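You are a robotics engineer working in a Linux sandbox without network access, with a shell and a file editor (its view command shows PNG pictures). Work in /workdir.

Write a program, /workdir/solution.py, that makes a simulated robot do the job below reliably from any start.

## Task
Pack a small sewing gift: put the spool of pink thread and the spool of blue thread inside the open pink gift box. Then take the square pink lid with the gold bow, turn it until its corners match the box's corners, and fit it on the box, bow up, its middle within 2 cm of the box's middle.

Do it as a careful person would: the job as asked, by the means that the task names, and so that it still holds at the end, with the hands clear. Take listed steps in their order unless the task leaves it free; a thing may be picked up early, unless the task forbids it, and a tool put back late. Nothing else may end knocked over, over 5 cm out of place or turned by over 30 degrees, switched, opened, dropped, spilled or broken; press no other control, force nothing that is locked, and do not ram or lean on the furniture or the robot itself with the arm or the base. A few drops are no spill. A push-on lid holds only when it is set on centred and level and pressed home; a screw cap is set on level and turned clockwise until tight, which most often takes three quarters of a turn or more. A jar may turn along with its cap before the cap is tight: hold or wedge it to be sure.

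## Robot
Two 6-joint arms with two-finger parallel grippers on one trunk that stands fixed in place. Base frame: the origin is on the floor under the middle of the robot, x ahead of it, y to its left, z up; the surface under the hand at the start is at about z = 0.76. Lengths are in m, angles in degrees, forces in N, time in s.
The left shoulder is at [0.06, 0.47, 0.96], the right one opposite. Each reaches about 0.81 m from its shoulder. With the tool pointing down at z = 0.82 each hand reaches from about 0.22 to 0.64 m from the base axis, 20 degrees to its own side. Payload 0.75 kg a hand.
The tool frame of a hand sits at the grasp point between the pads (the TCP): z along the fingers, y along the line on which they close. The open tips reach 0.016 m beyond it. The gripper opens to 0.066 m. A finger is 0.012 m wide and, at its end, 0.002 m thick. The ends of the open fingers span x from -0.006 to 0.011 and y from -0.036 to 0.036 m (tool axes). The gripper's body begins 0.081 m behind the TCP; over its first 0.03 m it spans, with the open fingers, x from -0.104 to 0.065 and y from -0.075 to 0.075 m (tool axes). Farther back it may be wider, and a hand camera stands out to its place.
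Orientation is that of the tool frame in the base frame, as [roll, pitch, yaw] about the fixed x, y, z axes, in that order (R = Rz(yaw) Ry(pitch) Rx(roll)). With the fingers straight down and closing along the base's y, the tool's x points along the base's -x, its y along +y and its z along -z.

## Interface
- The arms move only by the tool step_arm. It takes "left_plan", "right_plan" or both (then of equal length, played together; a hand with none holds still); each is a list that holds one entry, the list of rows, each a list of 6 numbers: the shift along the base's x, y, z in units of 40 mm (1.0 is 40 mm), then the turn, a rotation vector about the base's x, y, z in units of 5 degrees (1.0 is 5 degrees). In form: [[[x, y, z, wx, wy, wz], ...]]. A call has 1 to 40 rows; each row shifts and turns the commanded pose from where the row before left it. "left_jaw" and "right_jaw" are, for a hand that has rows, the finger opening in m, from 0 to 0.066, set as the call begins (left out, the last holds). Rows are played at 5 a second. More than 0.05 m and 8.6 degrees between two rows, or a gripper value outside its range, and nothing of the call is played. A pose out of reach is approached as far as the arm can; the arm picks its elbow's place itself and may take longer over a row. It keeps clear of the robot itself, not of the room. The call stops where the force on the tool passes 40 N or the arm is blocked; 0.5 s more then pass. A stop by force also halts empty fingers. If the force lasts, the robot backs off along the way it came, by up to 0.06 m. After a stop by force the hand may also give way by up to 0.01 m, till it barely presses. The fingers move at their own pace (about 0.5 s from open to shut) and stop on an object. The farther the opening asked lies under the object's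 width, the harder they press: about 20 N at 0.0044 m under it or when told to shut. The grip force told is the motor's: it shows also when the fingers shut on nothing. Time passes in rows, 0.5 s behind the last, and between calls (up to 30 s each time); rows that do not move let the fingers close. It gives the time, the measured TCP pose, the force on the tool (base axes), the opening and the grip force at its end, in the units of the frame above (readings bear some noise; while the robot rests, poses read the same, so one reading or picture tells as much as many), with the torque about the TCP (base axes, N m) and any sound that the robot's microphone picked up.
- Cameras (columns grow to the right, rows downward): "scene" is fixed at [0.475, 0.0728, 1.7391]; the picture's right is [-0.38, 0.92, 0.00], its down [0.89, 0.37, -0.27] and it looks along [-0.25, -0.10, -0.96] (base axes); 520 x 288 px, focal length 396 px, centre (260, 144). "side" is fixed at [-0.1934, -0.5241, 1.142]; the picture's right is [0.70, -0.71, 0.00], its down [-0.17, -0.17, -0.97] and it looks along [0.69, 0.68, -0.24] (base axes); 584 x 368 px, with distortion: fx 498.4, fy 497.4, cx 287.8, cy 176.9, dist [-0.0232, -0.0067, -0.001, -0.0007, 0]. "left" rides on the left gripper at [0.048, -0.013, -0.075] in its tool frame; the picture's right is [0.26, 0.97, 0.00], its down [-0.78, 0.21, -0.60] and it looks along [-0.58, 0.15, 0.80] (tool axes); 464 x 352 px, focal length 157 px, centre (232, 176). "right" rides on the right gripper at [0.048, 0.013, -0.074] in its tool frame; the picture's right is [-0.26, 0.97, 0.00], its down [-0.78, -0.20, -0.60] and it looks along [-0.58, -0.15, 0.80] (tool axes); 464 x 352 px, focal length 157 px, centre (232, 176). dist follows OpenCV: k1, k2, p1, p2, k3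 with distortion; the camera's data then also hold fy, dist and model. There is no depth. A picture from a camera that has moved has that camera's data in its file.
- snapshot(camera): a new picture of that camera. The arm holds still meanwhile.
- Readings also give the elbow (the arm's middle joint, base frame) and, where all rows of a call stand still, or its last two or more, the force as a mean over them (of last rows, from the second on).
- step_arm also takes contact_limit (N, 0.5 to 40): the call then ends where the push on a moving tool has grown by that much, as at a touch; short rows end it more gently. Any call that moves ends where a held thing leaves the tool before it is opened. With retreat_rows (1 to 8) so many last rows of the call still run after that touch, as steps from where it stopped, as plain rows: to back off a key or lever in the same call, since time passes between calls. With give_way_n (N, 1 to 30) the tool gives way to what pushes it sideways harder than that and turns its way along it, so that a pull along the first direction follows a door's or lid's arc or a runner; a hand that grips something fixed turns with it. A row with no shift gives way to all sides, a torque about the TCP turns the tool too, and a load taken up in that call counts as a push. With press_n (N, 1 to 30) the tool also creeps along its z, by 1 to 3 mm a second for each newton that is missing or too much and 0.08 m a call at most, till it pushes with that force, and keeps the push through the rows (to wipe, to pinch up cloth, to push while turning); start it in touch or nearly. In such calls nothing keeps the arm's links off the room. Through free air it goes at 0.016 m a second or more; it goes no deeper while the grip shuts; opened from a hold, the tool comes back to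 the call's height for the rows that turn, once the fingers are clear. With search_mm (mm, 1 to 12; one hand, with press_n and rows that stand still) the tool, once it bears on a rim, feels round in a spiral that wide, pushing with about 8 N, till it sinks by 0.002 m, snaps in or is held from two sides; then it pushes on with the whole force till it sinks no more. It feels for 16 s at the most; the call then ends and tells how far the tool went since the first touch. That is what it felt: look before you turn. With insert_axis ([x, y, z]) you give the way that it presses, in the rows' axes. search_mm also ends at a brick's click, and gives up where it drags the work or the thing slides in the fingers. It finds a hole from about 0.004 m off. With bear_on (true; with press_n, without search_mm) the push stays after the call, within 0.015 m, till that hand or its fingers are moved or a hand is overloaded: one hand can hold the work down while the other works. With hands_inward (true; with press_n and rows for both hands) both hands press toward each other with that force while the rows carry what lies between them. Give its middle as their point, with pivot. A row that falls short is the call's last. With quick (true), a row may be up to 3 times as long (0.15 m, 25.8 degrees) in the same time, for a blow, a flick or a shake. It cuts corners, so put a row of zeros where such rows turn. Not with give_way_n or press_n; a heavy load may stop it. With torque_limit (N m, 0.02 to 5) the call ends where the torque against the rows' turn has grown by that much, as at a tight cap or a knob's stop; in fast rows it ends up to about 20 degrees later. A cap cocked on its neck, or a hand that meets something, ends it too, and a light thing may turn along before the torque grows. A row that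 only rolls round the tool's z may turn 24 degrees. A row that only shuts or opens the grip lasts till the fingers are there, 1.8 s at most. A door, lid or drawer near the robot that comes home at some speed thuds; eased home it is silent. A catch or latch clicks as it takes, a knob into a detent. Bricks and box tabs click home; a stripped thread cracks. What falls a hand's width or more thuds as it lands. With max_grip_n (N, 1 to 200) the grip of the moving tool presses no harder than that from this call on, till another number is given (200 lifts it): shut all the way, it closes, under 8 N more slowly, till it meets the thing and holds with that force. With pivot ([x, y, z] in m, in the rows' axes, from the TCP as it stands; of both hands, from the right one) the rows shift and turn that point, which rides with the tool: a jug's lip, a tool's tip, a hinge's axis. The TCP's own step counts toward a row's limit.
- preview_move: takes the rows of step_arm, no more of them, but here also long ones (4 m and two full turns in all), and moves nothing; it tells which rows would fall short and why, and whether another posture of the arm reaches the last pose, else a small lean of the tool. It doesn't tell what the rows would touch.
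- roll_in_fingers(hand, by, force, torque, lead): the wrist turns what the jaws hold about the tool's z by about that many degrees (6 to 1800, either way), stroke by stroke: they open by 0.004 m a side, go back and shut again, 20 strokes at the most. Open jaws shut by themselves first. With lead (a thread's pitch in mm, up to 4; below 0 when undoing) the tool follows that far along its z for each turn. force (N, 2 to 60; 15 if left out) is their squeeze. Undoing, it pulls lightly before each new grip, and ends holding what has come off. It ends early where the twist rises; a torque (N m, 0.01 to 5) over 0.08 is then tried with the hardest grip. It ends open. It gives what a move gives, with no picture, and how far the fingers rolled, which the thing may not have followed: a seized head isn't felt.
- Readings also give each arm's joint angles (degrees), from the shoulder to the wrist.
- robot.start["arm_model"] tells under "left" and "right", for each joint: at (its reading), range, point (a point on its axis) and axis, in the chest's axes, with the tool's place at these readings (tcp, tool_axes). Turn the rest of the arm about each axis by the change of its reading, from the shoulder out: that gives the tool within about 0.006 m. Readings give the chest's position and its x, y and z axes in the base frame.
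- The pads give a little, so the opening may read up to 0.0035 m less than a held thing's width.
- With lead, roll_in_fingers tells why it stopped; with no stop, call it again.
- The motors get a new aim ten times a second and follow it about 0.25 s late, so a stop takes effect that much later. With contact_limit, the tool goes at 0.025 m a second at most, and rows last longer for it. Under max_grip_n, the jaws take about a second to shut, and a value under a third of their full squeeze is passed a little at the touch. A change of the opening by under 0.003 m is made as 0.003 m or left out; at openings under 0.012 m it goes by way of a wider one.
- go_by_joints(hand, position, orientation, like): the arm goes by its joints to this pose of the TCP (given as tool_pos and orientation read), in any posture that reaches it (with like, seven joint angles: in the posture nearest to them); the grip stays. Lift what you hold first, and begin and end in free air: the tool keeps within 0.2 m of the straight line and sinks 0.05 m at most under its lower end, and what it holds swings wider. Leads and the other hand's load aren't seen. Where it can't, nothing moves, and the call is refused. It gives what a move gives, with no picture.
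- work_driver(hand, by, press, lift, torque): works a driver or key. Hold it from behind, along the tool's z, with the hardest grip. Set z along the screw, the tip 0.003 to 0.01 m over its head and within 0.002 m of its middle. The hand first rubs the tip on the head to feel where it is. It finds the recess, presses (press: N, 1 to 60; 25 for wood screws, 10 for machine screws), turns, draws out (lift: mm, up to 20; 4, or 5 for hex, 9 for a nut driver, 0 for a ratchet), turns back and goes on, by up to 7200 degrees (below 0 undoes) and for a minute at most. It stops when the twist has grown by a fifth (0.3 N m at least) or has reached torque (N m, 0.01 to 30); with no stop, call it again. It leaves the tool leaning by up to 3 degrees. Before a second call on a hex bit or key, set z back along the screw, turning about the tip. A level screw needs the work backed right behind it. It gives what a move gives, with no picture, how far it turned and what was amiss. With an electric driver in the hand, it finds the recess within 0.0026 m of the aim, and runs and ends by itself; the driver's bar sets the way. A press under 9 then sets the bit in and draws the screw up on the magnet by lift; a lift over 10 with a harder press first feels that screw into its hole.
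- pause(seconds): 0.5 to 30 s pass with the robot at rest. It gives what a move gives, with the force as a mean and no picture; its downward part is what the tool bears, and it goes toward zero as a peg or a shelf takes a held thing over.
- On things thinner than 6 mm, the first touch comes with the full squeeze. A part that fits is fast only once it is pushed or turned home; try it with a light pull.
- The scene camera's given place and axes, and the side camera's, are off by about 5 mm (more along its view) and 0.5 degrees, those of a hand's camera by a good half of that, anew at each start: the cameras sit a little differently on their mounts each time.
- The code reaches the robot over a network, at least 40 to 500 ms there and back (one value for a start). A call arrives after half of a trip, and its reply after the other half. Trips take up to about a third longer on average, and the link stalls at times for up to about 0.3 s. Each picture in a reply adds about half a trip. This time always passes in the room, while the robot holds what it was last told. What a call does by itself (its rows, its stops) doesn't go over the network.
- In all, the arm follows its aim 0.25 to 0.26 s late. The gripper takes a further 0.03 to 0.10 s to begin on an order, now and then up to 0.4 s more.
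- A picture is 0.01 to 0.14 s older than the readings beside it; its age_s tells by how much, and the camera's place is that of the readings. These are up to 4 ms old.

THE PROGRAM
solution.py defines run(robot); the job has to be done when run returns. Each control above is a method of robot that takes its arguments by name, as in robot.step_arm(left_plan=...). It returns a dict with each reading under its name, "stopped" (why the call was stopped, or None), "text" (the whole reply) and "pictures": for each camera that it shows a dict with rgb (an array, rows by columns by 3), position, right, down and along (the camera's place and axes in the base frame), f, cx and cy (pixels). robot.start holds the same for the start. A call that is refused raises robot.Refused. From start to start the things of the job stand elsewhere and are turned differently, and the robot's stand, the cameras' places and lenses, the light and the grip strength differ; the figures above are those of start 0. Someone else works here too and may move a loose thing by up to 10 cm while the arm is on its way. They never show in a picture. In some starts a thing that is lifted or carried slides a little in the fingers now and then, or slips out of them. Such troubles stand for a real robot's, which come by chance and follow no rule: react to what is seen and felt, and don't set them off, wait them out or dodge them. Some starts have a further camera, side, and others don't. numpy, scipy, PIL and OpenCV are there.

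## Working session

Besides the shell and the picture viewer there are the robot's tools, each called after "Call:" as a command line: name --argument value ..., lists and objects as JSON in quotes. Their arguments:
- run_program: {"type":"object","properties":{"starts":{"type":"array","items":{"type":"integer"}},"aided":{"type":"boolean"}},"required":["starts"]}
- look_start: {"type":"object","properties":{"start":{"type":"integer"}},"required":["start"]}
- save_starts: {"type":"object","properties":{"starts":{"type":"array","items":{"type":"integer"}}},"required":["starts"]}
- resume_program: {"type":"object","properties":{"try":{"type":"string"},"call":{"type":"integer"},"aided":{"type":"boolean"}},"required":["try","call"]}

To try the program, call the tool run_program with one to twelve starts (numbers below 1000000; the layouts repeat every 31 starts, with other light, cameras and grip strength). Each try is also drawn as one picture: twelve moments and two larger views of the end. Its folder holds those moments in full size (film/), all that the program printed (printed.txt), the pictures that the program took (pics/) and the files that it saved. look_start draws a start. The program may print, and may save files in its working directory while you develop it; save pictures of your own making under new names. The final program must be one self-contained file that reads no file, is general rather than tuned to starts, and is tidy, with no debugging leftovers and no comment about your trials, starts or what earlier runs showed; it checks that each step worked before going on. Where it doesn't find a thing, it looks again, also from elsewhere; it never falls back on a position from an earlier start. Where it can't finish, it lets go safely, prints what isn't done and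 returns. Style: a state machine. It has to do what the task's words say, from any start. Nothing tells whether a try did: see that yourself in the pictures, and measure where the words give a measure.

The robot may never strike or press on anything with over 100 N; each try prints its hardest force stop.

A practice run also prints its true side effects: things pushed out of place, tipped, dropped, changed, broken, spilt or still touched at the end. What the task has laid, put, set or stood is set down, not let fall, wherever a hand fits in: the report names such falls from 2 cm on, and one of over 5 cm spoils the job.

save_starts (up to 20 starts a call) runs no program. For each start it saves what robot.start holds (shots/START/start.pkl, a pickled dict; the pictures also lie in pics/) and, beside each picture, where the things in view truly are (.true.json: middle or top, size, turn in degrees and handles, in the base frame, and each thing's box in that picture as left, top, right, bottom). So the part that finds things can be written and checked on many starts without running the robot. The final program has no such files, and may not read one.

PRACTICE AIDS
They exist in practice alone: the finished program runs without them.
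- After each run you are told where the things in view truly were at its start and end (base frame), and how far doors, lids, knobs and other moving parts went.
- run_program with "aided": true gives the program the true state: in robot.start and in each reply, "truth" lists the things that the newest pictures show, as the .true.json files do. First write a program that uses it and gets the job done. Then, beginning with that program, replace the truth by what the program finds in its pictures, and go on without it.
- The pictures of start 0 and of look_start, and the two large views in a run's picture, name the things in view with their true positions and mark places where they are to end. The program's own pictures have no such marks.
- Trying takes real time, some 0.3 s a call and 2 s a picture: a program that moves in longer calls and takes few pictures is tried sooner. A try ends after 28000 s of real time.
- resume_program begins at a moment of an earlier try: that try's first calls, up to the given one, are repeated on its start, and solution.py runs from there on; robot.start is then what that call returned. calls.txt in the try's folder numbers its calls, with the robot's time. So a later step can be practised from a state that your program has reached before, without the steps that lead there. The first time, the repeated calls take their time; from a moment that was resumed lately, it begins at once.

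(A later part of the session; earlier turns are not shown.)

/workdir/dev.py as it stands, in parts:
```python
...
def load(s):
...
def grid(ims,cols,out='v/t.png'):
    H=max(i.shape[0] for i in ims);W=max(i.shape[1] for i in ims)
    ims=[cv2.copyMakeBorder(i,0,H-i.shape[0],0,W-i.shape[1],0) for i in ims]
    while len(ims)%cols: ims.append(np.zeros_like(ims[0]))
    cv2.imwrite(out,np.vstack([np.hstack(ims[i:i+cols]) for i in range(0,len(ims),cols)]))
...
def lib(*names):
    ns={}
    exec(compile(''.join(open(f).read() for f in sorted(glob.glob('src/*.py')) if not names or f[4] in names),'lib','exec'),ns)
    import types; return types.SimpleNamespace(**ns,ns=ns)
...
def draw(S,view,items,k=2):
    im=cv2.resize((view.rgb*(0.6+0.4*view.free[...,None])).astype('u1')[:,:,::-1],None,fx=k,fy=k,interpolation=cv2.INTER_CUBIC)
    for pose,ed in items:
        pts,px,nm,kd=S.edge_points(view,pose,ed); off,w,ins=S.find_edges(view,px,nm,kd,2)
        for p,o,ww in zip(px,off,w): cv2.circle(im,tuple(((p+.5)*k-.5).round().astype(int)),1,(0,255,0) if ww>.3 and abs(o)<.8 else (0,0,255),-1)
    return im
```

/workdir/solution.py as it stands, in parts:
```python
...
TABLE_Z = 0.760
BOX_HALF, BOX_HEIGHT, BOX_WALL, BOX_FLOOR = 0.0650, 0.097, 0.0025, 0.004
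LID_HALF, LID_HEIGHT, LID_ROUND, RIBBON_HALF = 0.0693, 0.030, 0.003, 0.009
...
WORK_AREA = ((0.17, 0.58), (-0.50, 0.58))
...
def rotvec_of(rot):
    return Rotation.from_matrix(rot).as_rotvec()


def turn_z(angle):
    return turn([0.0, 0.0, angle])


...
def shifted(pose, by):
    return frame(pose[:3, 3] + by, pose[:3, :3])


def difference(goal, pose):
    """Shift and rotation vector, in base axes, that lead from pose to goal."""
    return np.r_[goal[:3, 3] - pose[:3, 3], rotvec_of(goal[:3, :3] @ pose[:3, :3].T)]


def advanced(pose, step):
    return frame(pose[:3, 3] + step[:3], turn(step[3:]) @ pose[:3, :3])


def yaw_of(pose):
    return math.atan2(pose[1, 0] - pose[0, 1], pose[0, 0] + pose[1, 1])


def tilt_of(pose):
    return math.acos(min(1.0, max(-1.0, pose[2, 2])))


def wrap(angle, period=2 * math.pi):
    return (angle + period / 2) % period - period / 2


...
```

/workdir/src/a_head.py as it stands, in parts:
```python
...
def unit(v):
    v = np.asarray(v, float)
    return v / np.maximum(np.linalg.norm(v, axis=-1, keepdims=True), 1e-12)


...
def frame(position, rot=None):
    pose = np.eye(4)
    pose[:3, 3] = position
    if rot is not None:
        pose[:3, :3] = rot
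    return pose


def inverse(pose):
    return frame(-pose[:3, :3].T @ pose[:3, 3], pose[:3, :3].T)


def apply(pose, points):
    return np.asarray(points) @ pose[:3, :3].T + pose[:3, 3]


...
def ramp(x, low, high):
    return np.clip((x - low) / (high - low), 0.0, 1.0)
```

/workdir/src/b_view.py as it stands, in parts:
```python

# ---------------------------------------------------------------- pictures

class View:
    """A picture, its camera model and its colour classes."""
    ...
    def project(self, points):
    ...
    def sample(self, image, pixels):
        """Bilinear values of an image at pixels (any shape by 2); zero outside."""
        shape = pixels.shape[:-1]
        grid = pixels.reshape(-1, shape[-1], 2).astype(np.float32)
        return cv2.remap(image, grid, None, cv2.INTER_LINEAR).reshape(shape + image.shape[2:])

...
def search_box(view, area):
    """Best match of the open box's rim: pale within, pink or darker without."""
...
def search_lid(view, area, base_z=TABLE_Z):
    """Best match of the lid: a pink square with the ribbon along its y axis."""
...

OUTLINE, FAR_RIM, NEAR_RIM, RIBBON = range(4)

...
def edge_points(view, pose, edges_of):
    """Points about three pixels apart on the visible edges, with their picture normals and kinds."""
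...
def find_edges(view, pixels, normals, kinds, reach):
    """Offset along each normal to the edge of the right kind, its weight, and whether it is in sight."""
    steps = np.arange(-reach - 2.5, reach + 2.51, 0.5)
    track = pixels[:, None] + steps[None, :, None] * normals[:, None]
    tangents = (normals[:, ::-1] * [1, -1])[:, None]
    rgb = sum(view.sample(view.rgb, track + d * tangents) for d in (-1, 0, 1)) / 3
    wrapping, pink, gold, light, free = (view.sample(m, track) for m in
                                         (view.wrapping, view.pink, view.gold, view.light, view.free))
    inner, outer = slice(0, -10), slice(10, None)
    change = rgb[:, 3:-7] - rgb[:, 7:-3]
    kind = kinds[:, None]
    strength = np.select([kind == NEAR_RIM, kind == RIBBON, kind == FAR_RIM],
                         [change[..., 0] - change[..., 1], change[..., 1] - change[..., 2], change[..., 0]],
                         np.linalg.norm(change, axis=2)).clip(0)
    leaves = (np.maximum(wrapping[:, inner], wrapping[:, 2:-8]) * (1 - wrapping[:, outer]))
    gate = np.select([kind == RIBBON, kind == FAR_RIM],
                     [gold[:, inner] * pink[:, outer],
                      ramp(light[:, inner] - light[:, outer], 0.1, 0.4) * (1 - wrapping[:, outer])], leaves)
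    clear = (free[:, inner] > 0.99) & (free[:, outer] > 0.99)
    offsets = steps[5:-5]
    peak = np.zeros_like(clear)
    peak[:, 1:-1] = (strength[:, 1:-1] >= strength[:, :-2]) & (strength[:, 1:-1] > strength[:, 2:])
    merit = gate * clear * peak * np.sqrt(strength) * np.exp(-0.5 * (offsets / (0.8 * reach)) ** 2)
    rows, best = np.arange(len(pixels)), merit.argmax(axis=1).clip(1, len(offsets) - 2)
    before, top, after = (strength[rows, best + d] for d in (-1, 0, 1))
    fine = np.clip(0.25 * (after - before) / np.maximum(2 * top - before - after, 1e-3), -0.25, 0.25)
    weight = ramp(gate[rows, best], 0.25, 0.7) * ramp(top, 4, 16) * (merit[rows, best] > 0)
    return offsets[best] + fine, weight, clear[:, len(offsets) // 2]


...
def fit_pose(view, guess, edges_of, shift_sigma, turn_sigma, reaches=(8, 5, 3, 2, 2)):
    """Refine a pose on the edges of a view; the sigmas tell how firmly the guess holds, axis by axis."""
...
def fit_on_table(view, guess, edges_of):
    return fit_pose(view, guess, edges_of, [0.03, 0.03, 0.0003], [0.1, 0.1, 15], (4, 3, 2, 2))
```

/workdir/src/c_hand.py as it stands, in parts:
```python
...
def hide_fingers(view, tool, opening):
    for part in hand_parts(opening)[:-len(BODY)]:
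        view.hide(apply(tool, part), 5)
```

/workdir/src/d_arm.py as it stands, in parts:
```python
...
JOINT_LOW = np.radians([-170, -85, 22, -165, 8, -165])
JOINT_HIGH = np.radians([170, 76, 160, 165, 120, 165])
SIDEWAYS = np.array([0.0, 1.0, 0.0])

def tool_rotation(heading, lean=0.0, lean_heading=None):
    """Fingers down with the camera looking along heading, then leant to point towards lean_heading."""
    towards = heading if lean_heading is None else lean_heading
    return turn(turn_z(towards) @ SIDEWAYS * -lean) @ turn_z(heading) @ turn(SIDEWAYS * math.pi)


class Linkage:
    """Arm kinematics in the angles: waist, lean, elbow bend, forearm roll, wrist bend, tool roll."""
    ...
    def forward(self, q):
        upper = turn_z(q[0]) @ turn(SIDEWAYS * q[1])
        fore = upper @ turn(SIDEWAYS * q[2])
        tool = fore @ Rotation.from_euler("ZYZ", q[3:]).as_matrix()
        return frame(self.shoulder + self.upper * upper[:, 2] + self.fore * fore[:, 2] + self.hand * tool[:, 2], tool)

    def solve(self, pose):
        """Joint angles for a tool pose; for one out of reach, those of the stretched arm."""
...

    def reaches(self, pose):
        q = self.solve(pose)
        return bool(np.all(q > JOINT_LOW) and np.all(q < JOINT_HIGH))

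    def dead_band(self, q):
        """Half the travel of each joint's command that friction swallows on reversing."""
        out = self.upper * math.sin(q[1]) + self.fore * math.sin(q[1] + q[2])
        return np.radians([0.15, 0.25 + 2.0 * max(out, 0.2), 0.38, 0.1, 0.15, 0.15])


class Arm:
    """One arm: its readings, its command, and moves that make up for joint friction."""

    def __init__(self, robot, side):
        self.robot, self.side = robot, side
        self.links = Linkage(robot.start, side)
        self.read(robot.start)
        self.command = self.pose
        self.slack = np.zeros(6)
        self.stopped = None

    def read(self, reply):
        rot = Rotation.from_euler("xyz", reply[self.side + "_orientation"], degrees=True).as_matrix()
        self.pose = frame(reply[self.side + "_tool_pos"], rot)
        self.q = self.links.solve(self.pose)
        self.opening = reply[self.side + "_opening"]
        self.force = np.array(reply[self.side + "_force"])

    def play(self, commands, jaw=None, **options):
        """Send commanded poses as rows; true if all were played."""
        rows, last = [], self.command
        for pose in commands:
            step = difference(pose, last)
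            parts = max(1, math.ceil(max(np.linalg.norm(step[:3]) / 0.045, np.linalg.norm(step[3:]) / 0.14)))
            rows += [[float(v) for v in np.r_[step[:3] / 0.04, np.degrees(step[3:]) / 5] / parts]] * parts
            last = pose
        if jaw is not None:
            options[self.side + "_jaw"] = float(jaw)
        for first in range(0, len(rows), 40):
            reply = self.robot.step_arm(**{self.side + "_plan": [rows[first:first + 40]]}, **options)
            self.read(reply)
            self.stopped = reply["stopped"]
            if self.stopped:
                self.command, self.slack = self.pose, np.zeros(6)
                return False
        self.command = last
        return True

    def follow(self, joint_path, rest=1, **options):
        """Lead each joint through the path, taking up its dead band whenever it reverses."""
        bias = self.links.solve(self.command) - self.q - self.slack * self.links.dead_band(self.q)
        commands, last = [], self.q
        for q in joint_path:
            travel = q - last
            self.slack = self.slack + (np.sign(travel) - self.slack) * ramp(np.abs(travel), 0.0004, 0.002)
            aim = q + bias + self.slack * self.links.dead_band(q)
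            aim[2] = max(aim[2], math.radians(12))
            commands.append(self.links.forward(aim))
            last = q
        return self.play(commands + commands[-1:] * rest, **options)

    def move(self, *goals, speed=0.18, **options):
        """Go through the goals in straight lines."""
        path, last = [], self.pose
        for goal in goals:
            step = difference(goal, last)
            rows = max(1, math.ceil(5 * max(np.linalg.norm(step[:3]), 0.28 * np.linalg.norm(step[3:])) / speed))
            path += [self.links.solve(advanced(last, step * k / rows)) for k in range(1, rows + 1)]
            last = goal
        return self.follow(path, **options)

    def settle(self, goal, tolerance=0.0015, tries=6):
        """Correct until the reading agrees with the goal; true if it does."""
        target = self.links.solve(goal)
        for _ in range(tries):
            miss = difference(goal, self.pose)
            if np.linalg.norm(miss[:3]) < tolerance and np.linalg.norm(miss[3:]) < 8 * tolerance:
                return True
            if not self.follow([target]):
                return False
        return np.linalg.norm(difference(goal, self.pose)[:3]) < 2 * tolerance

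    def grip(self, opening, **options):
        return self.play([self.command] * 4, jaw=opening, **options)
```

View /workdir/v/t.png

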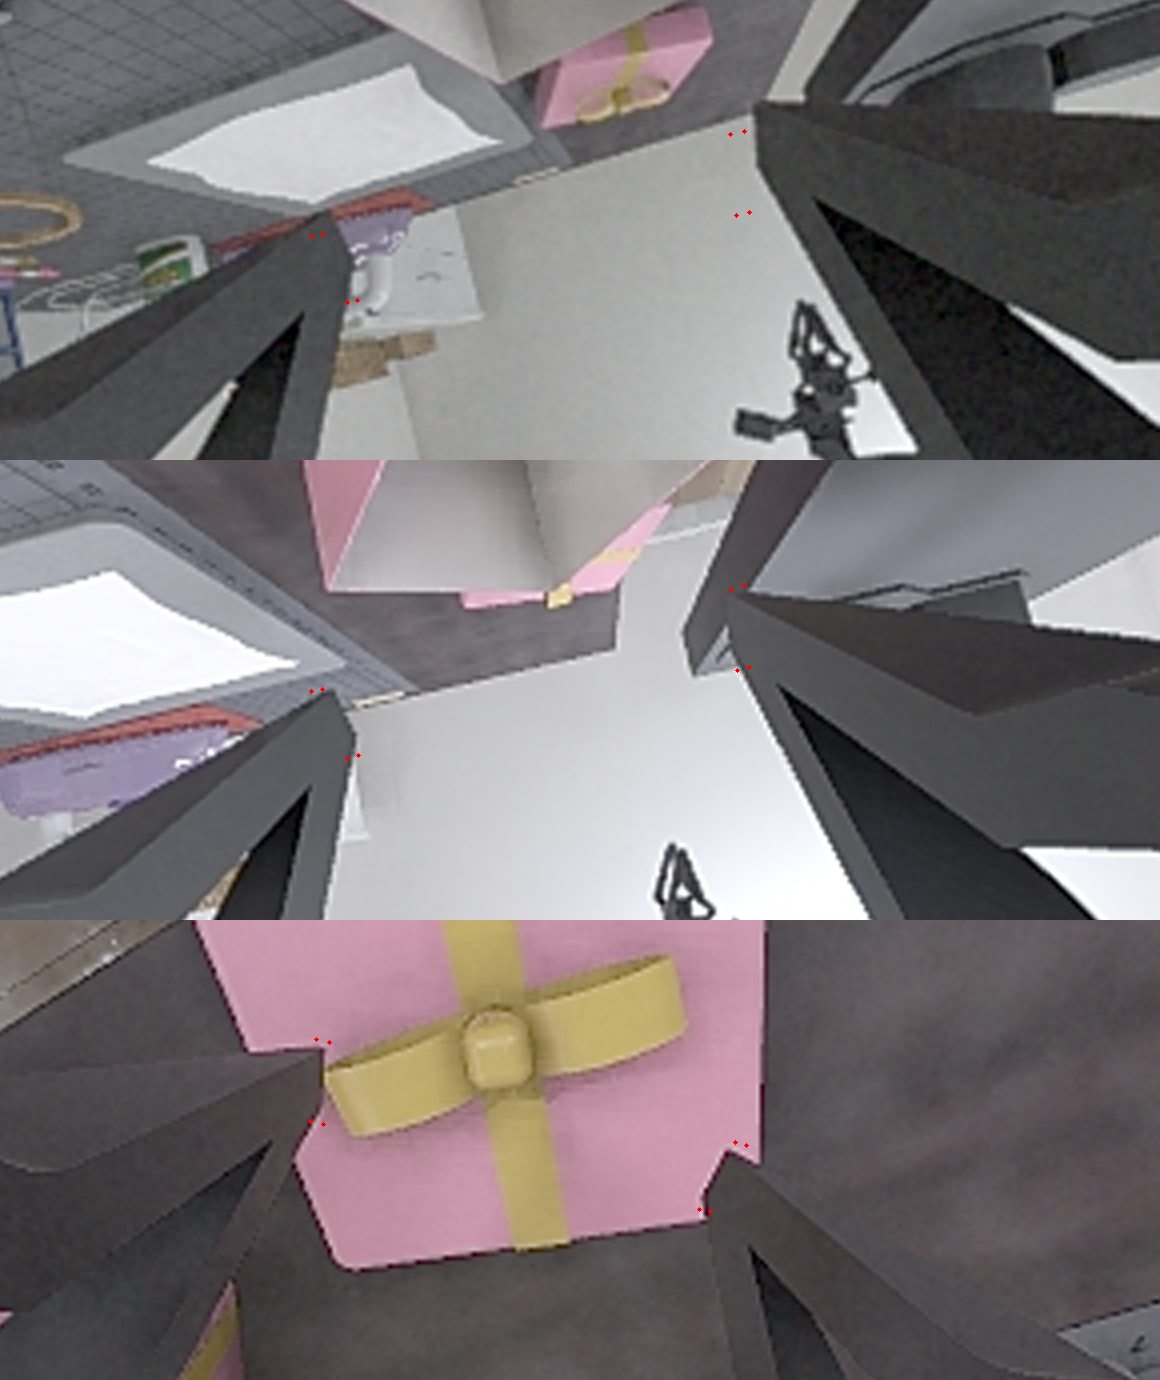

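```bash
cd /workdir; python3 - <<'E'
s=open('src/b_view.py').read()
s=s.replace("OUTLINE, FAR_RIM, NEAR_RIM, RIBBON = range(4)","OUTLINE, FAR_RIM, NEAR_RIM, RIBBON, SHADE, WHITE = range(6)")
s=s.replace('''    wrapping, pink, gold, light, free = (view.sample(m, track) for m in
                                         (view.wrapping, view.pink, view.gold, view.light, view.free))
''','''    wrapping, pink, gold, light, white, free = (
        view.sample(m, track) for m in (view.wrapping, view.pink, view.gold, view.light, view.white, view.free))
''')
s=s.replace('''    strength = np.select([kind == NEAR_RIM, kind == RIBBON, kind == FAR_RIM],
                         [change[..., 0] - change[..., 1], change[..., 1] - change[..., 2], change[..., 0]],
                         np.linalg.norm(change, axis=2)).clip(0)
''','''    strength = np.select([kind == NEAR_RIM, kind == RIBBON, kind == FAR_RIM, kind == SHADE, kind == WHITE],
                         [change[..., 0] - change[..., 1], change[..., 1] - change[..., 2], change[..., 0],
                          -change[..., 0], change[..., 1]], np.linalg.norm(change, axis=2)).clip(0)
''')
s=s.replace('''    gate = np.select([kind == RIBBON, kind == FAR_RIM],
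                     [gold[:, inner] * pink[:, outer],
                      ramp(light[:, inner] - light[:, outer], 0.1, 0.4) * (1 - wrapping[:, outer])], leaves)
''','''    gate = np.select([kind == RIBBON, kind == FAR_RIM, kind == SHADE, kind == WHITE],
                     [gold[:, inner] * pink[:, outer],
                      ramp(light[:, inner] - light[:, outer], 0.1, 0.4) * (1 - wrapping[:, outer]),
                      ramp(light[:, outer] - light[:, inner], 0.08, 0.4) * ramp(-light[:, inner], -4.7, -4.4),
                      ramp(white[:, inner] - white[:, outer], 0.1, 0.4)], leaves)
''')
open('src/b_view.py','w').write(s)
E
cat >> src/c_hand.py <<'E'

# The outline of a fingertip from the hand's camera: back edge, end, inner edge; y from the pad.
TIP_OUTLINE = ((0.0210, 0.0210, -0.020), (0.0055, 0.0005, 0.016), (-0.0055, 0.0, 0.016), (-0.0200, 0.0050, -0.020))


def fit_fingers(view, tool, opening):
    """Where the fingers truly are for this camera, which sits a little off its given place."""
    def edges_of(eye, focal):
        edges = []
        for sign in (-1, 1):
            line = (np.array(TIP_OUTLINE) + [0, opening / 2, 0]) * [1, sign, 1]
            for start, end, outward in zip(line, line[1:], ([1, 0, 0], [0, -sign, 1], [0, -sign, 0])):
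                gap = 0.001 * unit(end - start)
                edges.append((start + gap, end - gap, np.array(outward), SHADE, 0.0))
        return edges

    def match(pose):
        _, pixels, normals, _ = edge_points(view, pose, edges_of)
        inside, outside = (view.sample(view.light, pixels + d * normals) for d in (-3, 3))
        return np.clip(outside - inside, -0.2, 0.6).mean()

    steps = np.arange(-0.0075, 0.008, 0.0025)
    guess = max((tool @ frame([x, y, z]) for x in steps for y in steps for z in steps[1::2]), key=match)
    return fit_pose(view, guess, edges_of, 0.004, 0.3, (6, 4, 3, 2, 2))

E
cat > t3.py <<'E'
from dev import *
from scipy.optimize import least_squares
S=lib('a','b','c','d')
V=[]
for s in range(40):
    d,T=load(s)
    for h in('left','right'):
        tool=S.frame(d[h+'_tool_pos'],S.Rotation.from_euler('xyz',d[h+'_orientation'],degrees=True).as_matrix())
        V.append((s,h,S.View(d['pictures'][h]),tool,d[h+'_opening']))
O=np.array(S.TIP_OUTLINE)
def edges(O,op):
    def f(eye,focal):
        E=[]
        for sign in(-1,1):
            line=(O+[0,op/2,0])*[1,sign,1]
            for a,b,o in zip(line,line[1:],([1,0,0],[0,-sign,1],[0,-sign,0])):
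                g=.001*S.unit(b-a); E.append((a+g,b-g,np.array(o),S.SHADE,0.))
        return E
    return f
for it in range(4):
    S.ns['TIP_OUTLINE']=O; obs=[];D=[];sup=[]
    for s,h,v,tool,op in V:
        f=S.fit_fingers(v,tool,op); D.append((S.inverse(tool)@f.pose)[:3,3]); sup.append(f.support); o=[]
        for e in edges(O,op)(0,0):
            pts,px,nm,kd=S.edge_points(v,f.pose,lambda a,b:[e]); off,w,_=S.find_edges(v,px,nm,kd,8 if it<2 else 3); o.append((px+off[:,None]*nm)[w>.5])
        obs.append(o)
    D=np.array(D); print('mean',D[::2].mean(0)*1e3,D[1::2].mean(0)*1e3,'sd',D.std(0)*1e3,'sup',np.percentile(sup,[0,10,50,90]))
    def mk(x):
        P=O.copy(); P[:,:2]=x[:8].reshape(4,2); return P
    def res(x):
        P=mk(x);R=[]
        for i,((s,h,v,tool,op),o) in enumerate(zip(V,obs)):
            t=x[8+3*i:11+3*i]; L=np.vstack([(P+[0,op/2,0])*[1,sg,1] for sg in(-1,1)]); px=v.project(S.apply(tool,L+t))
            for k,a in enumerate((0,1,2,4,5,6)):
                u=S.unit(px[a+1]-px[a]); R.append((o[k]-px[a])@[u[1],-u[0]])
        T=x[8:].reshape(-1,3)
        return np.r_[np.concatenate(R),(T/.01).ravel(),T.mean(0)/.00002]
    r=least_squares(res,np.r_[O[:,:2].ravel(),D.ravel()],loss='soft_l1',f_scale=.5,x_scale=.001,max_nfev=8); O=mk(r.x); print((O*1000).round(1).tolist(),np.median(np.abs(r.fun)))
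print((D*1000).round(1)[:12].tolist(), np.sort(np.abs(D).max(1))[-8:]*1000)
E
time python3 t3.py
```

```text
mean [ 2.37 -0.35 -4.35] [ 2.52  0.06 -3.98] sd [2.8  1.84 2.83] sup [0.26 0.38 0.43 0.46]
[[14.5, 34.2, -20.0], [10.1, -0.6, 16.0], [-1.2, 0.6, 16.0], [-13.3, 3.8, -20.0]] 0.24133976322426923
mean [-1.8  -0.17 -2.81] [-1.62 -0.12  0.56] sd [2.59 1.62 3.26] sup [0.41 0.46 0.55 0.63]
[[15.4, 24.9, -20.0], [11.0, -0.6, 16.0], [-0.2, 0.1, 16.0], [-13.5, 3.8, -20.0]] 0.29011424670998487
mean [-1.53 -0.27 -1.91] [-1.5   0.02  0.51] sd [2.6  1.68 3.19] sup [0.45 0.64 0.83 0.94]
[[15.8, 18.2, -20.0], [9.2, -0.1, 16.0], [-1.0, -0.1, 16.0], [-13.3, 3.1, -20.0]] 0.15035796689423422
mean [-0.11 -0.38 -1.4 ] [-0.05  0.23  0.82] sd [2.5  1.77 3.3 ] sup [0.52 0.64 0.83 0.97]
[[15.3, 18.0, -20.0], [8.5, 0.2, 16.0], [-1.7, 0.0, 16.0], [-14.1, 3.4, -20.0]] 0.14601830616197292
[[3.7, -1.9, -2.5], [-0.4, -0.4, 2.9], [-3.2, -0.7, -0.4], [5.8, 0.2, -4.6], [-0.9, -1.1, -1.1], [2.1, -1.0, -2.8], [4.7, -3.0, -1.8], [1.8, 2.5, 0.0], [-0.8, 0.7, -2.8], [-3.0, -1.2, -2.9], [-1.7, 0.0, 0.2], [0.2, 0.4, -1.7]] [5.71 5.85 5.92 5.93 6.94 7.32 7.35 8.69]
real	2m57.595s
user	2m57.794s
sys	0m7.413s
```

```bash
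cd /workdir; sed -i 's/^TIP_OUTLINE = .*/TIP_OUTLINE = ((0.0153, 0.0180, -0.020), (0.0085, 0.0002, 0.016), (-0.0017, 0.0, 0.016), (-0.0141, 0.0034, -0.020))/' src/c_hand.py
python3 - <<'E'
from dev import *
import time
S=lib('a','b','c','d'); ims=[]
def eo(op):
    def f(eye,focal):
        E=[]
        for sign in(-1,1):
            line=(np.array(S.TIP_OUTLINE)+[0,op/2,0])*[1,sign,1]
            for a,b,o in zip(line,line[1:],([1,0,0],[0,-sign,1],[0,-sign,0])):
                g=.001*S.unit(b-a); E.append((a+g,b-g,np.array(o),S.SHADE,0.))
        return E
    return f
for s in(3,6,9):
    T,LL=pickle.load(open(f'runs/005_start{s}/log.pkl','rb'))
    for h in('right','left'):
        D=[];t0=time.time()
        for i,(tag,side,pose,op,pic) in enumerate([x for x in LL if x[1]==h]):
            v=S.View(pic); f=S.fit_fingers(v,pose,op); D.append([*(S.inverse(pose)@f.pose)[:3,3]*1000,f.support])
            if i==(5 if h=='right' else 6) and s!=6:
                ims.append(draw(S,v,[(f.pose,eo(op))],2)[200:560,150:850])
        D=np.array(D); print(s,h,np.median(D,0),'sd',D.std(0),'minsup',D[:,3].min(),(time.time()-t0)/len(D))
grid(ims,2)
E
```

```text
3 right [ 3.83  3.19 -0.32  0.83] sd [1.13 1.34 3.45 0.07] minsup 0.7472527472527473 0.2585087716579437
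3 left [ 4.61 -3.35 -1.48  0.87] sd [0.31 0.27 0.22 0.13] minsup 0.574468085106383 0.278085364235772
6 right [-0.2   1.82  2.38  0.86] sd [0.8  1.14 2.62 0.07] minsup 0.6893203883495146 0.2817786931991577
6 left [-2.3  -3.28 -0.39  0.82] sd [1.73 1.47 4.03 0.24] minsup 0.3 0.24734407001071507
9 right [-2.52 -0.06  4.2   0.86] sd [0.76 1.22 2.83 0.11] minsup 0.5816326530612245 0.2832655906677246
9 left [-2.02 -0.71  0.95  0.79] sd [1.2  3.08 2.61 0.22] minsup 0.33695652173913043 0.3005629910363091
```

View /workdir/v/t.png

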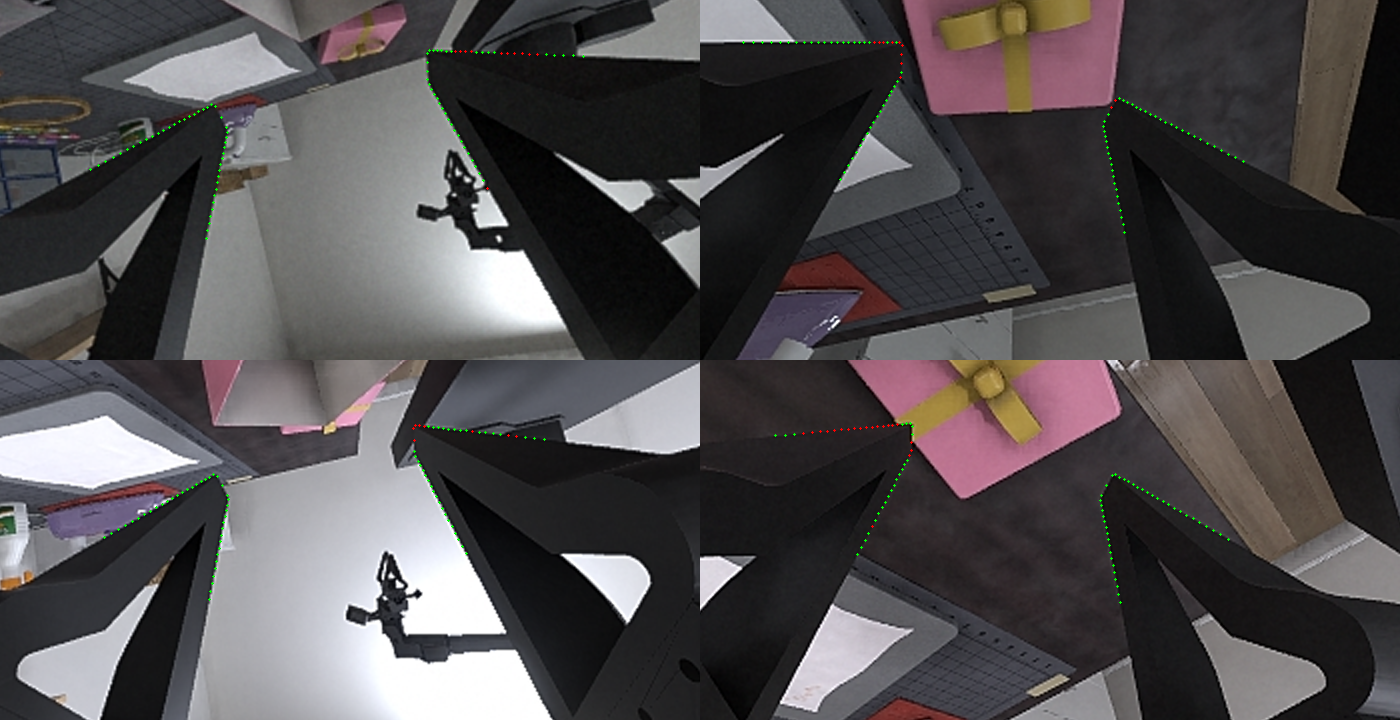

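```bash
cd /workdir; python3 - <<'E'
s=open('src/d_arm.py').read()
i=s.index('class Arm:')
s=s[:i]+'''class Arm:
    """One arm and its camera. Poses are true ones: the readings plus joint offsets learnt by sight."""

    def __init__(self, robot, side):
        self.robot, self.side = robot, side
        self.links = Linkage(robot.start, side)
        self.offsets = np.zeros(6)
        self.doubt = np.diag(np.radians([1.2, 1.2, 1.8, 2.5, 2.5, 2.5]) ** 2)
        self.slack = np.zeros(6)
        self.stopped = None
        self.read(robot.start)
        self.command = self.links.forward(self.q)
        picture = robot.start["pictures"][side]
        self.given_mount = self.mount = inverse(self.command) @ View(picture).pose
        self.finger_pictures = [picture["rgb"]] if self.opening > OPEN - 0.001 else []

    @property
    def pose(self):
        return self.links.forward(self.q + self.offsets)

    def read(self, reply):
        rot = Rotation.from_euler("xyz", reply[self.side + "_orientation"], degrees=True).as_matrix()
        self.q = self.links.solve(frame(reply[self.side + "_tool_pos"], rot))
        self.opening = reply[self.side + "_opening"]
        self.force = np.array(reply[self.side + "_force"])

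    def joints_for(self, pose):
        return self.links.solve(pose) - self.offsets

    def reaches(self, pose):
        true = self.links.solve(pose)
        return all(np.all(q > JOINT_LOW) and np.all(q < JOINT_HIGH) for q in (true, true - self.offsets))

    def play(self, commands, jaw=None, **options):
        """Send commanded poses as rows; true if all were played."""
        rows, last = [], self.command
        for pose in commands:
            step = difference(pose, last)
            parts = max(1, math.ceil(max(np.linalg.norm(step[:3]) / 0.045, np.linalg.norm(step[3:]) / 0.14)))
            rows += [[float(v) for v in np.r_[step[:3] / 0.04, np.degrees(step[3:]) / 5] / parts]] * parts
            last = pose
        if jaw is not None:
            options[self.side + "_jaw"] = float(jaw)
        for first in range(0, len(rows), 40):
            reply = self.robot.step_arm(**{self.side + "_plan": [rows[first:first + 40]]}, **options)
            self.read(reply)
            self.stopped = reply["stopped"]
            if self.stopped:
                self.command, self.slack = self.links.forward(self.q), np.zeros(6)
                return False
        self.command = last
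        return True

    def follow(self, joint_path, **options):
        """Lead each joint through the path, taking up its dead band whenever it reverses."""
        bias = self.links.solve(self.command) - self.q - self.slack * self.links.dead_band(self.q)
        commands, last = [], self.q
        for q in joint_path:
            travel = q - last
            self.slack = self.slack + (np.sign(travel) - self.slack) * ramp(np.abs(travel), 0.0004, 0.002)
            aim = q + bias + self.slack * self.links.dead_band(q)
            aim[2] = max(aim[2], math.radians(12))
            commands.append(self.links.forward(aim))
            last = q
        return self.play(commands + commands[-1:], **options)

    def move(self, *goals, speed=0.18, **options):
        """Go through the goals in straight lines."""
        path, last = [], self.pose
        for goal in goals:
            step = difference(goal, last)
            rows = max(1, math.ceil(5 * max(np.linalg.norm(step[:3]), 0.28 * np.linalg.norm(step[3:])) / speed))
            path += [self.joints_for(advanced(last, step * k / rows)) for k in range(1, rows + 1)]
            last = goal
        return self.follow(path, **options)

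    def settle(self, goal, across=0.0015, height=0.003, tries=5):
        """Correct until the pose agrees with the goal; false if the arm was stopped."""
        for _ in range(tries):
            miss = difference(goal, self.pose)
            if np.linalg.norm(miss[:2]) < across and abs(miss[2]) < height and np.linalg.norm(miss[3:]) < 8 * across:
                break
            if not self.follow([self.joints_for(goal)]):
                return False
        return True

    def grip(self, opening, **options):
        return self.play([self.command] * 5, jaw=opening, **options)

    def look(self):
        picture = self.robot.snapshot(camera=self.side)["pictures"][self.side]
        view = View(picture)
        self.q = self.links.solve(view.pose @ inverse(self.given_mount))
        if self.opening > OPEN - 0.001 and len(self.finger_pictures) < 6:
            self.finger_pictures.append(picture["rgb"])
            blend = View({**picture, "rgb": np.mean(self.finger_pictures, axis=0)})
            blend.pose = self.given_mount
            fit = fit_fingers(blend, self.opening)
            if fit.support > 0.65:
                self.mount = inverse(fit.pose) @ self.given_mount
        view.pose = self.pose @ self.mount
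        hide_fingers(view, self.pose, self.opening)
        return view

    def anchor(self, view, seen, expected):
        """Learn joint offsets from a thing seen standing on the table; correct the view and return its pose."""
        before = self.pose
        known = frame([*expected[:2, 3], TABLE_Z],
                      turn_z(yaw_of(seen) + wrap(yaw_of(expected) - yaw_of(seen), math.pi / 2)))
        in_hand = inverse(before) @ seen
        slopes = np.stack([difference(self.links.forward(self.q + self.offsets + 1e-4 * joint) @ in_hand, seen) / 1e-4
                           for joint in np.eye(6)], axis=1)
        miss = difference(known, seen)
        noise = np.diag(np.r_[0.008, 0.008, 0.002, np.radians([0.5, 0.5, 1.2])] ** 2)
        self.doubt = self.doubt + np.eye(6) * math.radians(0.2) ** 2
        total = slopes @ self.doubt @ slopes.T + noise
        rows = np.arange(6) if miss @ np.linalg.solve(total, miss) < 25 else np.array([2, 3, 4])
        gain = self.doubt @ slopes[rows].T @ np.linalg.inv(total[np.ix_(rows, rows)])
        self.offsets = self.offsets + gain @ miss[rows]
        self.doubt = self.doubt - gain @ slopes[rows] @ self.doubt
        view.pose = self.pose @ self.mount
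        return self.pose @ in_hand

'''
i=s.index('    def reaches(self, pose):\n        q = self.solve'); j=s.index('    def dead_band')
s=s[:i]+s[j:]
s=s.replace("SIDEWAYS = ","OPEN = 0.066\nSIDEWAYS = ",1)
open('src/d_arm.py','w').write(s)
s=open('src/c_hand.py').read()
s=s.replace("def fit_fingers(view, tool, opening):","def fit_fingers(view, opening):")
s=s.replace('"""Where the fingers truly are for this camera, which sits a little off its given place."""','"""Where the fingers truly are for a view given in the tool frame: the camera sits a little off."""')
i=s.index('    def match(pose):')
s=s[:i]+'''    def match(pose, gap):
        _, pixels, normals, _ = edge_points(view, pose, edges_of)
        inside, outside = (view.sample(view.light, pixels + d * normals) for d in (-gap, gap))
        return np.clip(outside - inside, -0.2, 0.6).mean()

    steps = np.arange(-0.0075, 0.008, 0.0025)
    guesses = [max((frame([x, y, z]) for x in steps for y in steps), key=lambda pose: match(pose, 3))
               for z in (-0.006, -0.002, 0.002, 0.006)]
    fits = [fit_pose(view, guess, edges_of, 0.004, 0.3, (5, 3, 2, 2)) for guess in guesses]
    return max(fits, key=lambda fit: match(fit.pose, 1))

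'''
open('src/c_hand.py','w').write(s)
E
cat > exp.py <<'E'

import pickle
def around(p,r): return ((p[0,3]-r,p[0,3]+r),(p[1,3]-r,p[1,3]+r))
def run(robot):
    np.set_printoptions(precision=1,suppress=True,linewidth=200)
    L,R=Arm(robot,'left'),Arm(robot,'right'); r=math.radians; LOG=[]; out=open('notes.txt','w')
    def P(*a): print(*a,file=out,flush=True)
    def truth():
        rep=robot.pause(seconds=0.5); return {t['name']:(t['centre'],t['yaw'],t['tilt']) for t in rep['truth'] if t['name'] in('box lid','gift box') and 'centre' in t}
    L.move(frame([0.26,0.52,1.05],tool_rotation(0))); R.move(frame([0.26,-0.52,1.05],tool_rotation(0)))
    v=View(robot.snapshot(camera='scene')['pictures']['scene'])
    box=fit_on_table(v,search_box(v,WORK_AREA)[1],box_edges).pose; lid=fit_on_table(v,search_lid(v,WORK_AREA)[1],lid_edges).pose
    def see(a,exp,se,ed,tag):
        v=a.look(); f=max((fit_pose(v,g,ed,.03,[6,6,10],(14,10,6,4,3,2,2)) for g in(se(v,around(exp,.12))[1],exp)),key=lambda f:f.count)
        p=a.anchor(v,f.pose,exp); P(tag,f'{f.support:.2f}',f.count,p[:3,3]*1000,np.degrees([tilt_of(p),yaw_of(p)]),'off',np.degrees(a.offsets),'mount',(a.mount-a.given_mount)[:3,3]*1000)
        LOG.append((tag,v.rgb.astype('u1'),v.pose,a.pose,a.opening,p)); return p
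    def az(a,p): d=p[:3,3]-a.links.shoulder; return math.atan2(d[1],d[0])
    h=az(R,box); R.move(frame([box[0,3]-.1*math.cos(h),box[1,3]-.1*math.sin(h),1.0],tool_rotation(h,r(15)))); box=see(R,box,search_box,box_edges,'box')
    R.move(frame([box[0,3],box[1,3]-.17,.99],tool_rotation(r(90),r(45)))); box=see(R,box,search_box,box_edges,'obs')
    h=yaw_of(lid); h=az(L,lid)+wrap(h-az(L,lid),math.pi)
    L.move(frame([*lid[:2,3],.95],tool_rotation(h))); lid=see(L,lid,search_lid,lid_edges,'lid')
    def grasp(lid,up):
        hh=h+wrap(yaw_of(lid)-h,math.pi); return frame(apply(lid,[0,0,LID_HEIGHT+.004+up]),tool_rotation(hh))@frame([-.0034,0,-.016])
    g=grasp(lid,.04); L.move(g); L.settle(g); lid=see(L,lid,search_lid,lid_edges,'lid')
    g=grasp(lid,.008); L.move(g,speed=.06); L.settle(g); g=grasp(lid,0); L.move(g,speed=.04); L.settle(g,height=.002)
    L.grip(0.0); P('grip',L.opening,L.force,truth())
    held=inverse(L.pose)@lid
    L.move(shifted(L.pose,[0,0,.13]),speed=.1); v=L.look(); f=fit_pose(v,L.pose@held,lid_edges,.01,5); P('held',f.support,f.count,difference(f.pose,L.pose@held)*[1e3,1e3,1e3,57,57,57],L.opening,truth())
    LOG.append(('held',v.rgb.astype('u1'),v.pose,L.pose,L.opening,f.pose)); held=inverse(L.pose)@f.pose
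    want=az(L,box)+r(30)-yaw_of(inverse(held)@frame([0,0,0],tool_rotation(0).T))
    yaw=want+wrap(yaw_of(box)-want,math.pi/2)
    def over(dz): return box@frame([0,0,BOX_HEIGHT+dz],turn_z(wrap(yaw-yaw_of(box)+math.pi/4,math.pi/2)*0+round((yaw-yaw_of(box))/(math.pi/2))*math.pi/2))
    g=over(.03)@inverse(held); P('reach',L.reaches(g),np.degrees(L.joints_for(g))); L.move(g,speed=.12); L.settle(g)
    for dz in(.03,.015,.008,.008,.004,-.006,-.016,-.029,None):
        v=R.look(); guess=L.pose@held
        f=fit_pose(v,guess,lid_edges,.01,3,(10,6,4,3,2,2)); rel=inverse(over(0))@f.pose
        P('rel',f'{f.support:.2f}',f.count,rel[:3,3]*1000,np.degrees(rotvec_of(rel[:3,:3])),'vs left',difference(f.pose,guess)*[1e3,1e3,1e3,57,57,57],L.force,L.stopped,truth())
        LOG.append(('over',v.rgb.astype('u1'),v.pose,R.pose,R.opening,f.pose,box))
        if dz is None: break
        if dz>0: shift=difference(guess,f.pose)
        g=advanced(over(dz),shift)@inverse(held); L.move(g,speed=.03)
        if dz>0: L.settle(g,.001,.002)
    L.grip(.05); L.move(shifted(L.pose,[0,0,.06])); v=R.look(); P('end',truth()); LOG.append(('over',v.rgb.astype('u1'),v.pose,R.pose,R.opening,f.pose,box))
    robot.snapshot(camera='side')
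    pickle.dump(LOG,open('log.pkl','wb'))
E
cat src/*.py exp.py > solution.py
```

```text
(no output)
```

Call:
run_program --starts '[9,0]' --aided true

```text
start 9: the program ran to its end; ended at 76 s after 61 calls; force stops 0; side effects: none; picture: runs/007_start9/film.png
truly, at the start (base frame, m): thread spool middle [0.491, -0.064, 0.781], turned -105.0 degrees; gift box top [0.347, 0.038, 0.764], turned -35.0 degrees; thread spool middle [0.395, -0.124, 0.781], turned 69.0 degrees; box lid middle [0.324, 0.247, 0.786], turned 74.0 degrees; gift box middle [0.347, 0.038, 0.808], turned -35.0 degrees; thread spool middle [0.395, -0.283, 0.781], turned -90.0 degrees; left clip lever middle [0.612, -0.302, 0.788], turned to -1.4 degrees (shut -29.0, open 20.0); binder clip middle [0.599, -0.294, 0.78], turned -123.0 degrees
truly, at the end (base frame, m): thread spool middle [0.491, -0.064, 0.781], turned -105.0 degrees; thread spool middle [0.395, -0.124, 0.781], turned 69.0 degrees; box lid middle [0.348, 0.036, 0.869], turned 145.0 degrees; gift box middle [0.343, 0.039, 0.808], turned -35.0 degrees; thread spool middle [0.395, -0.283, 0.781], turned -90.0 degrees; left clip lever middle [0.612, -0.302, 0.788], turned to -1.4 degrees (shut -29.0, open 20.0); binder clip middle [0.599, -0.294, 0.78], turned -123.0 degrees; ink pencil middle [0.74, -0.099, 0.768], turned -90.0 degrees; ink pencil middle [0.738, -0.109, 0.768], turned -90.0 degrees; ink pencil middle [0.737, -0.12, 0.768], turned -90.0 degrees; ink pencil middle [0.737, -0.152, 0.768], turned -90.0 degrees; ink pencil middle [0.738, -0.141, 0.768], turned -90.0 degrees; ink pencil middle [0.74, -0.13, 0.768], turned -90.0 degrees; ink pencil middle [0.737, -0.183,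 0.768], turned -90.0 degrees; ink pencil middle [0.738, -0.173, 0.768], turned -90.0 degrees; ink pencil middle [0.74, -0.162, 0.768], turned -90.0 degrees
truly, parts that move: left clip lever turns from -29 (shut) to 20 (open) degrees: -1.4 at the start, -1.4 to -1.4 on the way, -1.4 at the end

start 0: the program ran to its end; ended at 85 s after 68 calls; force stops 1, the hardest at 40 N; side effects: none; picture: runs/007_start0/film.png
truly, at the start (base frame, m): thread spool middle [0.375, -0.077, 0.781], turned -67.0 degrees; gift box top [0.402, 0.047, 0.764], turned -5.0 degrees; thread spool middle [0.459, -0.153, 0.781], turned -172.0 degrees; box lid middle [0.332, 0.215, 0.786], turned -5.0 degrees; gift box middle [0.402, 0.047, 0.808], turned -5.0 degrees; thread spool middle [0.416, -0.27, 0.781], turned -90.0 degrees
truly, at the end (base frame, m): thread spool middle [0.375, -0.077, 0.781], turned -67.0 degrees; thread spool middle [0.459, -0.153, 0.781], turned -172.0 degrees; box lid middle [0.409, 0.051, 0.869], turned -4.0 degrees; gift box middle [0.408, 0.041, 0.808], turned -5.0 degrees; thread spool middle [0.416, -0.27, 0.781], turned -90.0 degrees; left clip lever middle [0.562, -0.352, 0.788], turned to -1.4 degrees (shut -29.0, open 20.0); binder clip middle [0.549, -0.344, 0.78], turned -123.0 degrees; ink pencil middle [0.687, -0.138, 0.768], turned -90.0 degrees; ink pencil middle [0.688, -0.159, 0.768], turned -90.0 degrees; ink pencil middle [0.687, -0.17, 0.768], turned -90.0 degrees; ink pencil middle [0.69, -0.149, 0.768], turned -90.0 degrees; orange stitched napkin middle [0.679, 0.197, 0.775], its own corners [[0.542, 0.321, 0.775], [0.55, 0.078, 0.775], [0.799, 0.082, 0.776], [0.791, 0.325, 0.775]], 100%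 lying open; ink pencil middle [0.69, -0.181, 0.768], turned -90.0 degrees; felt pressing board middle [0.675, 0.2, 0.768], turned -90.0 degrees; ink pencil middle [0.688, -0.191, 0.768], turned -90.0 degrees; ink pencil middle [0.687, -0.202, 0.768], turned -90.0 degrees
truly, parts that move: left clip lever turns from -29 (shut) to 20 (open) degrees: -1.4 at the start, -1.4 to -1.4 on the way, -1.4 at the end
```

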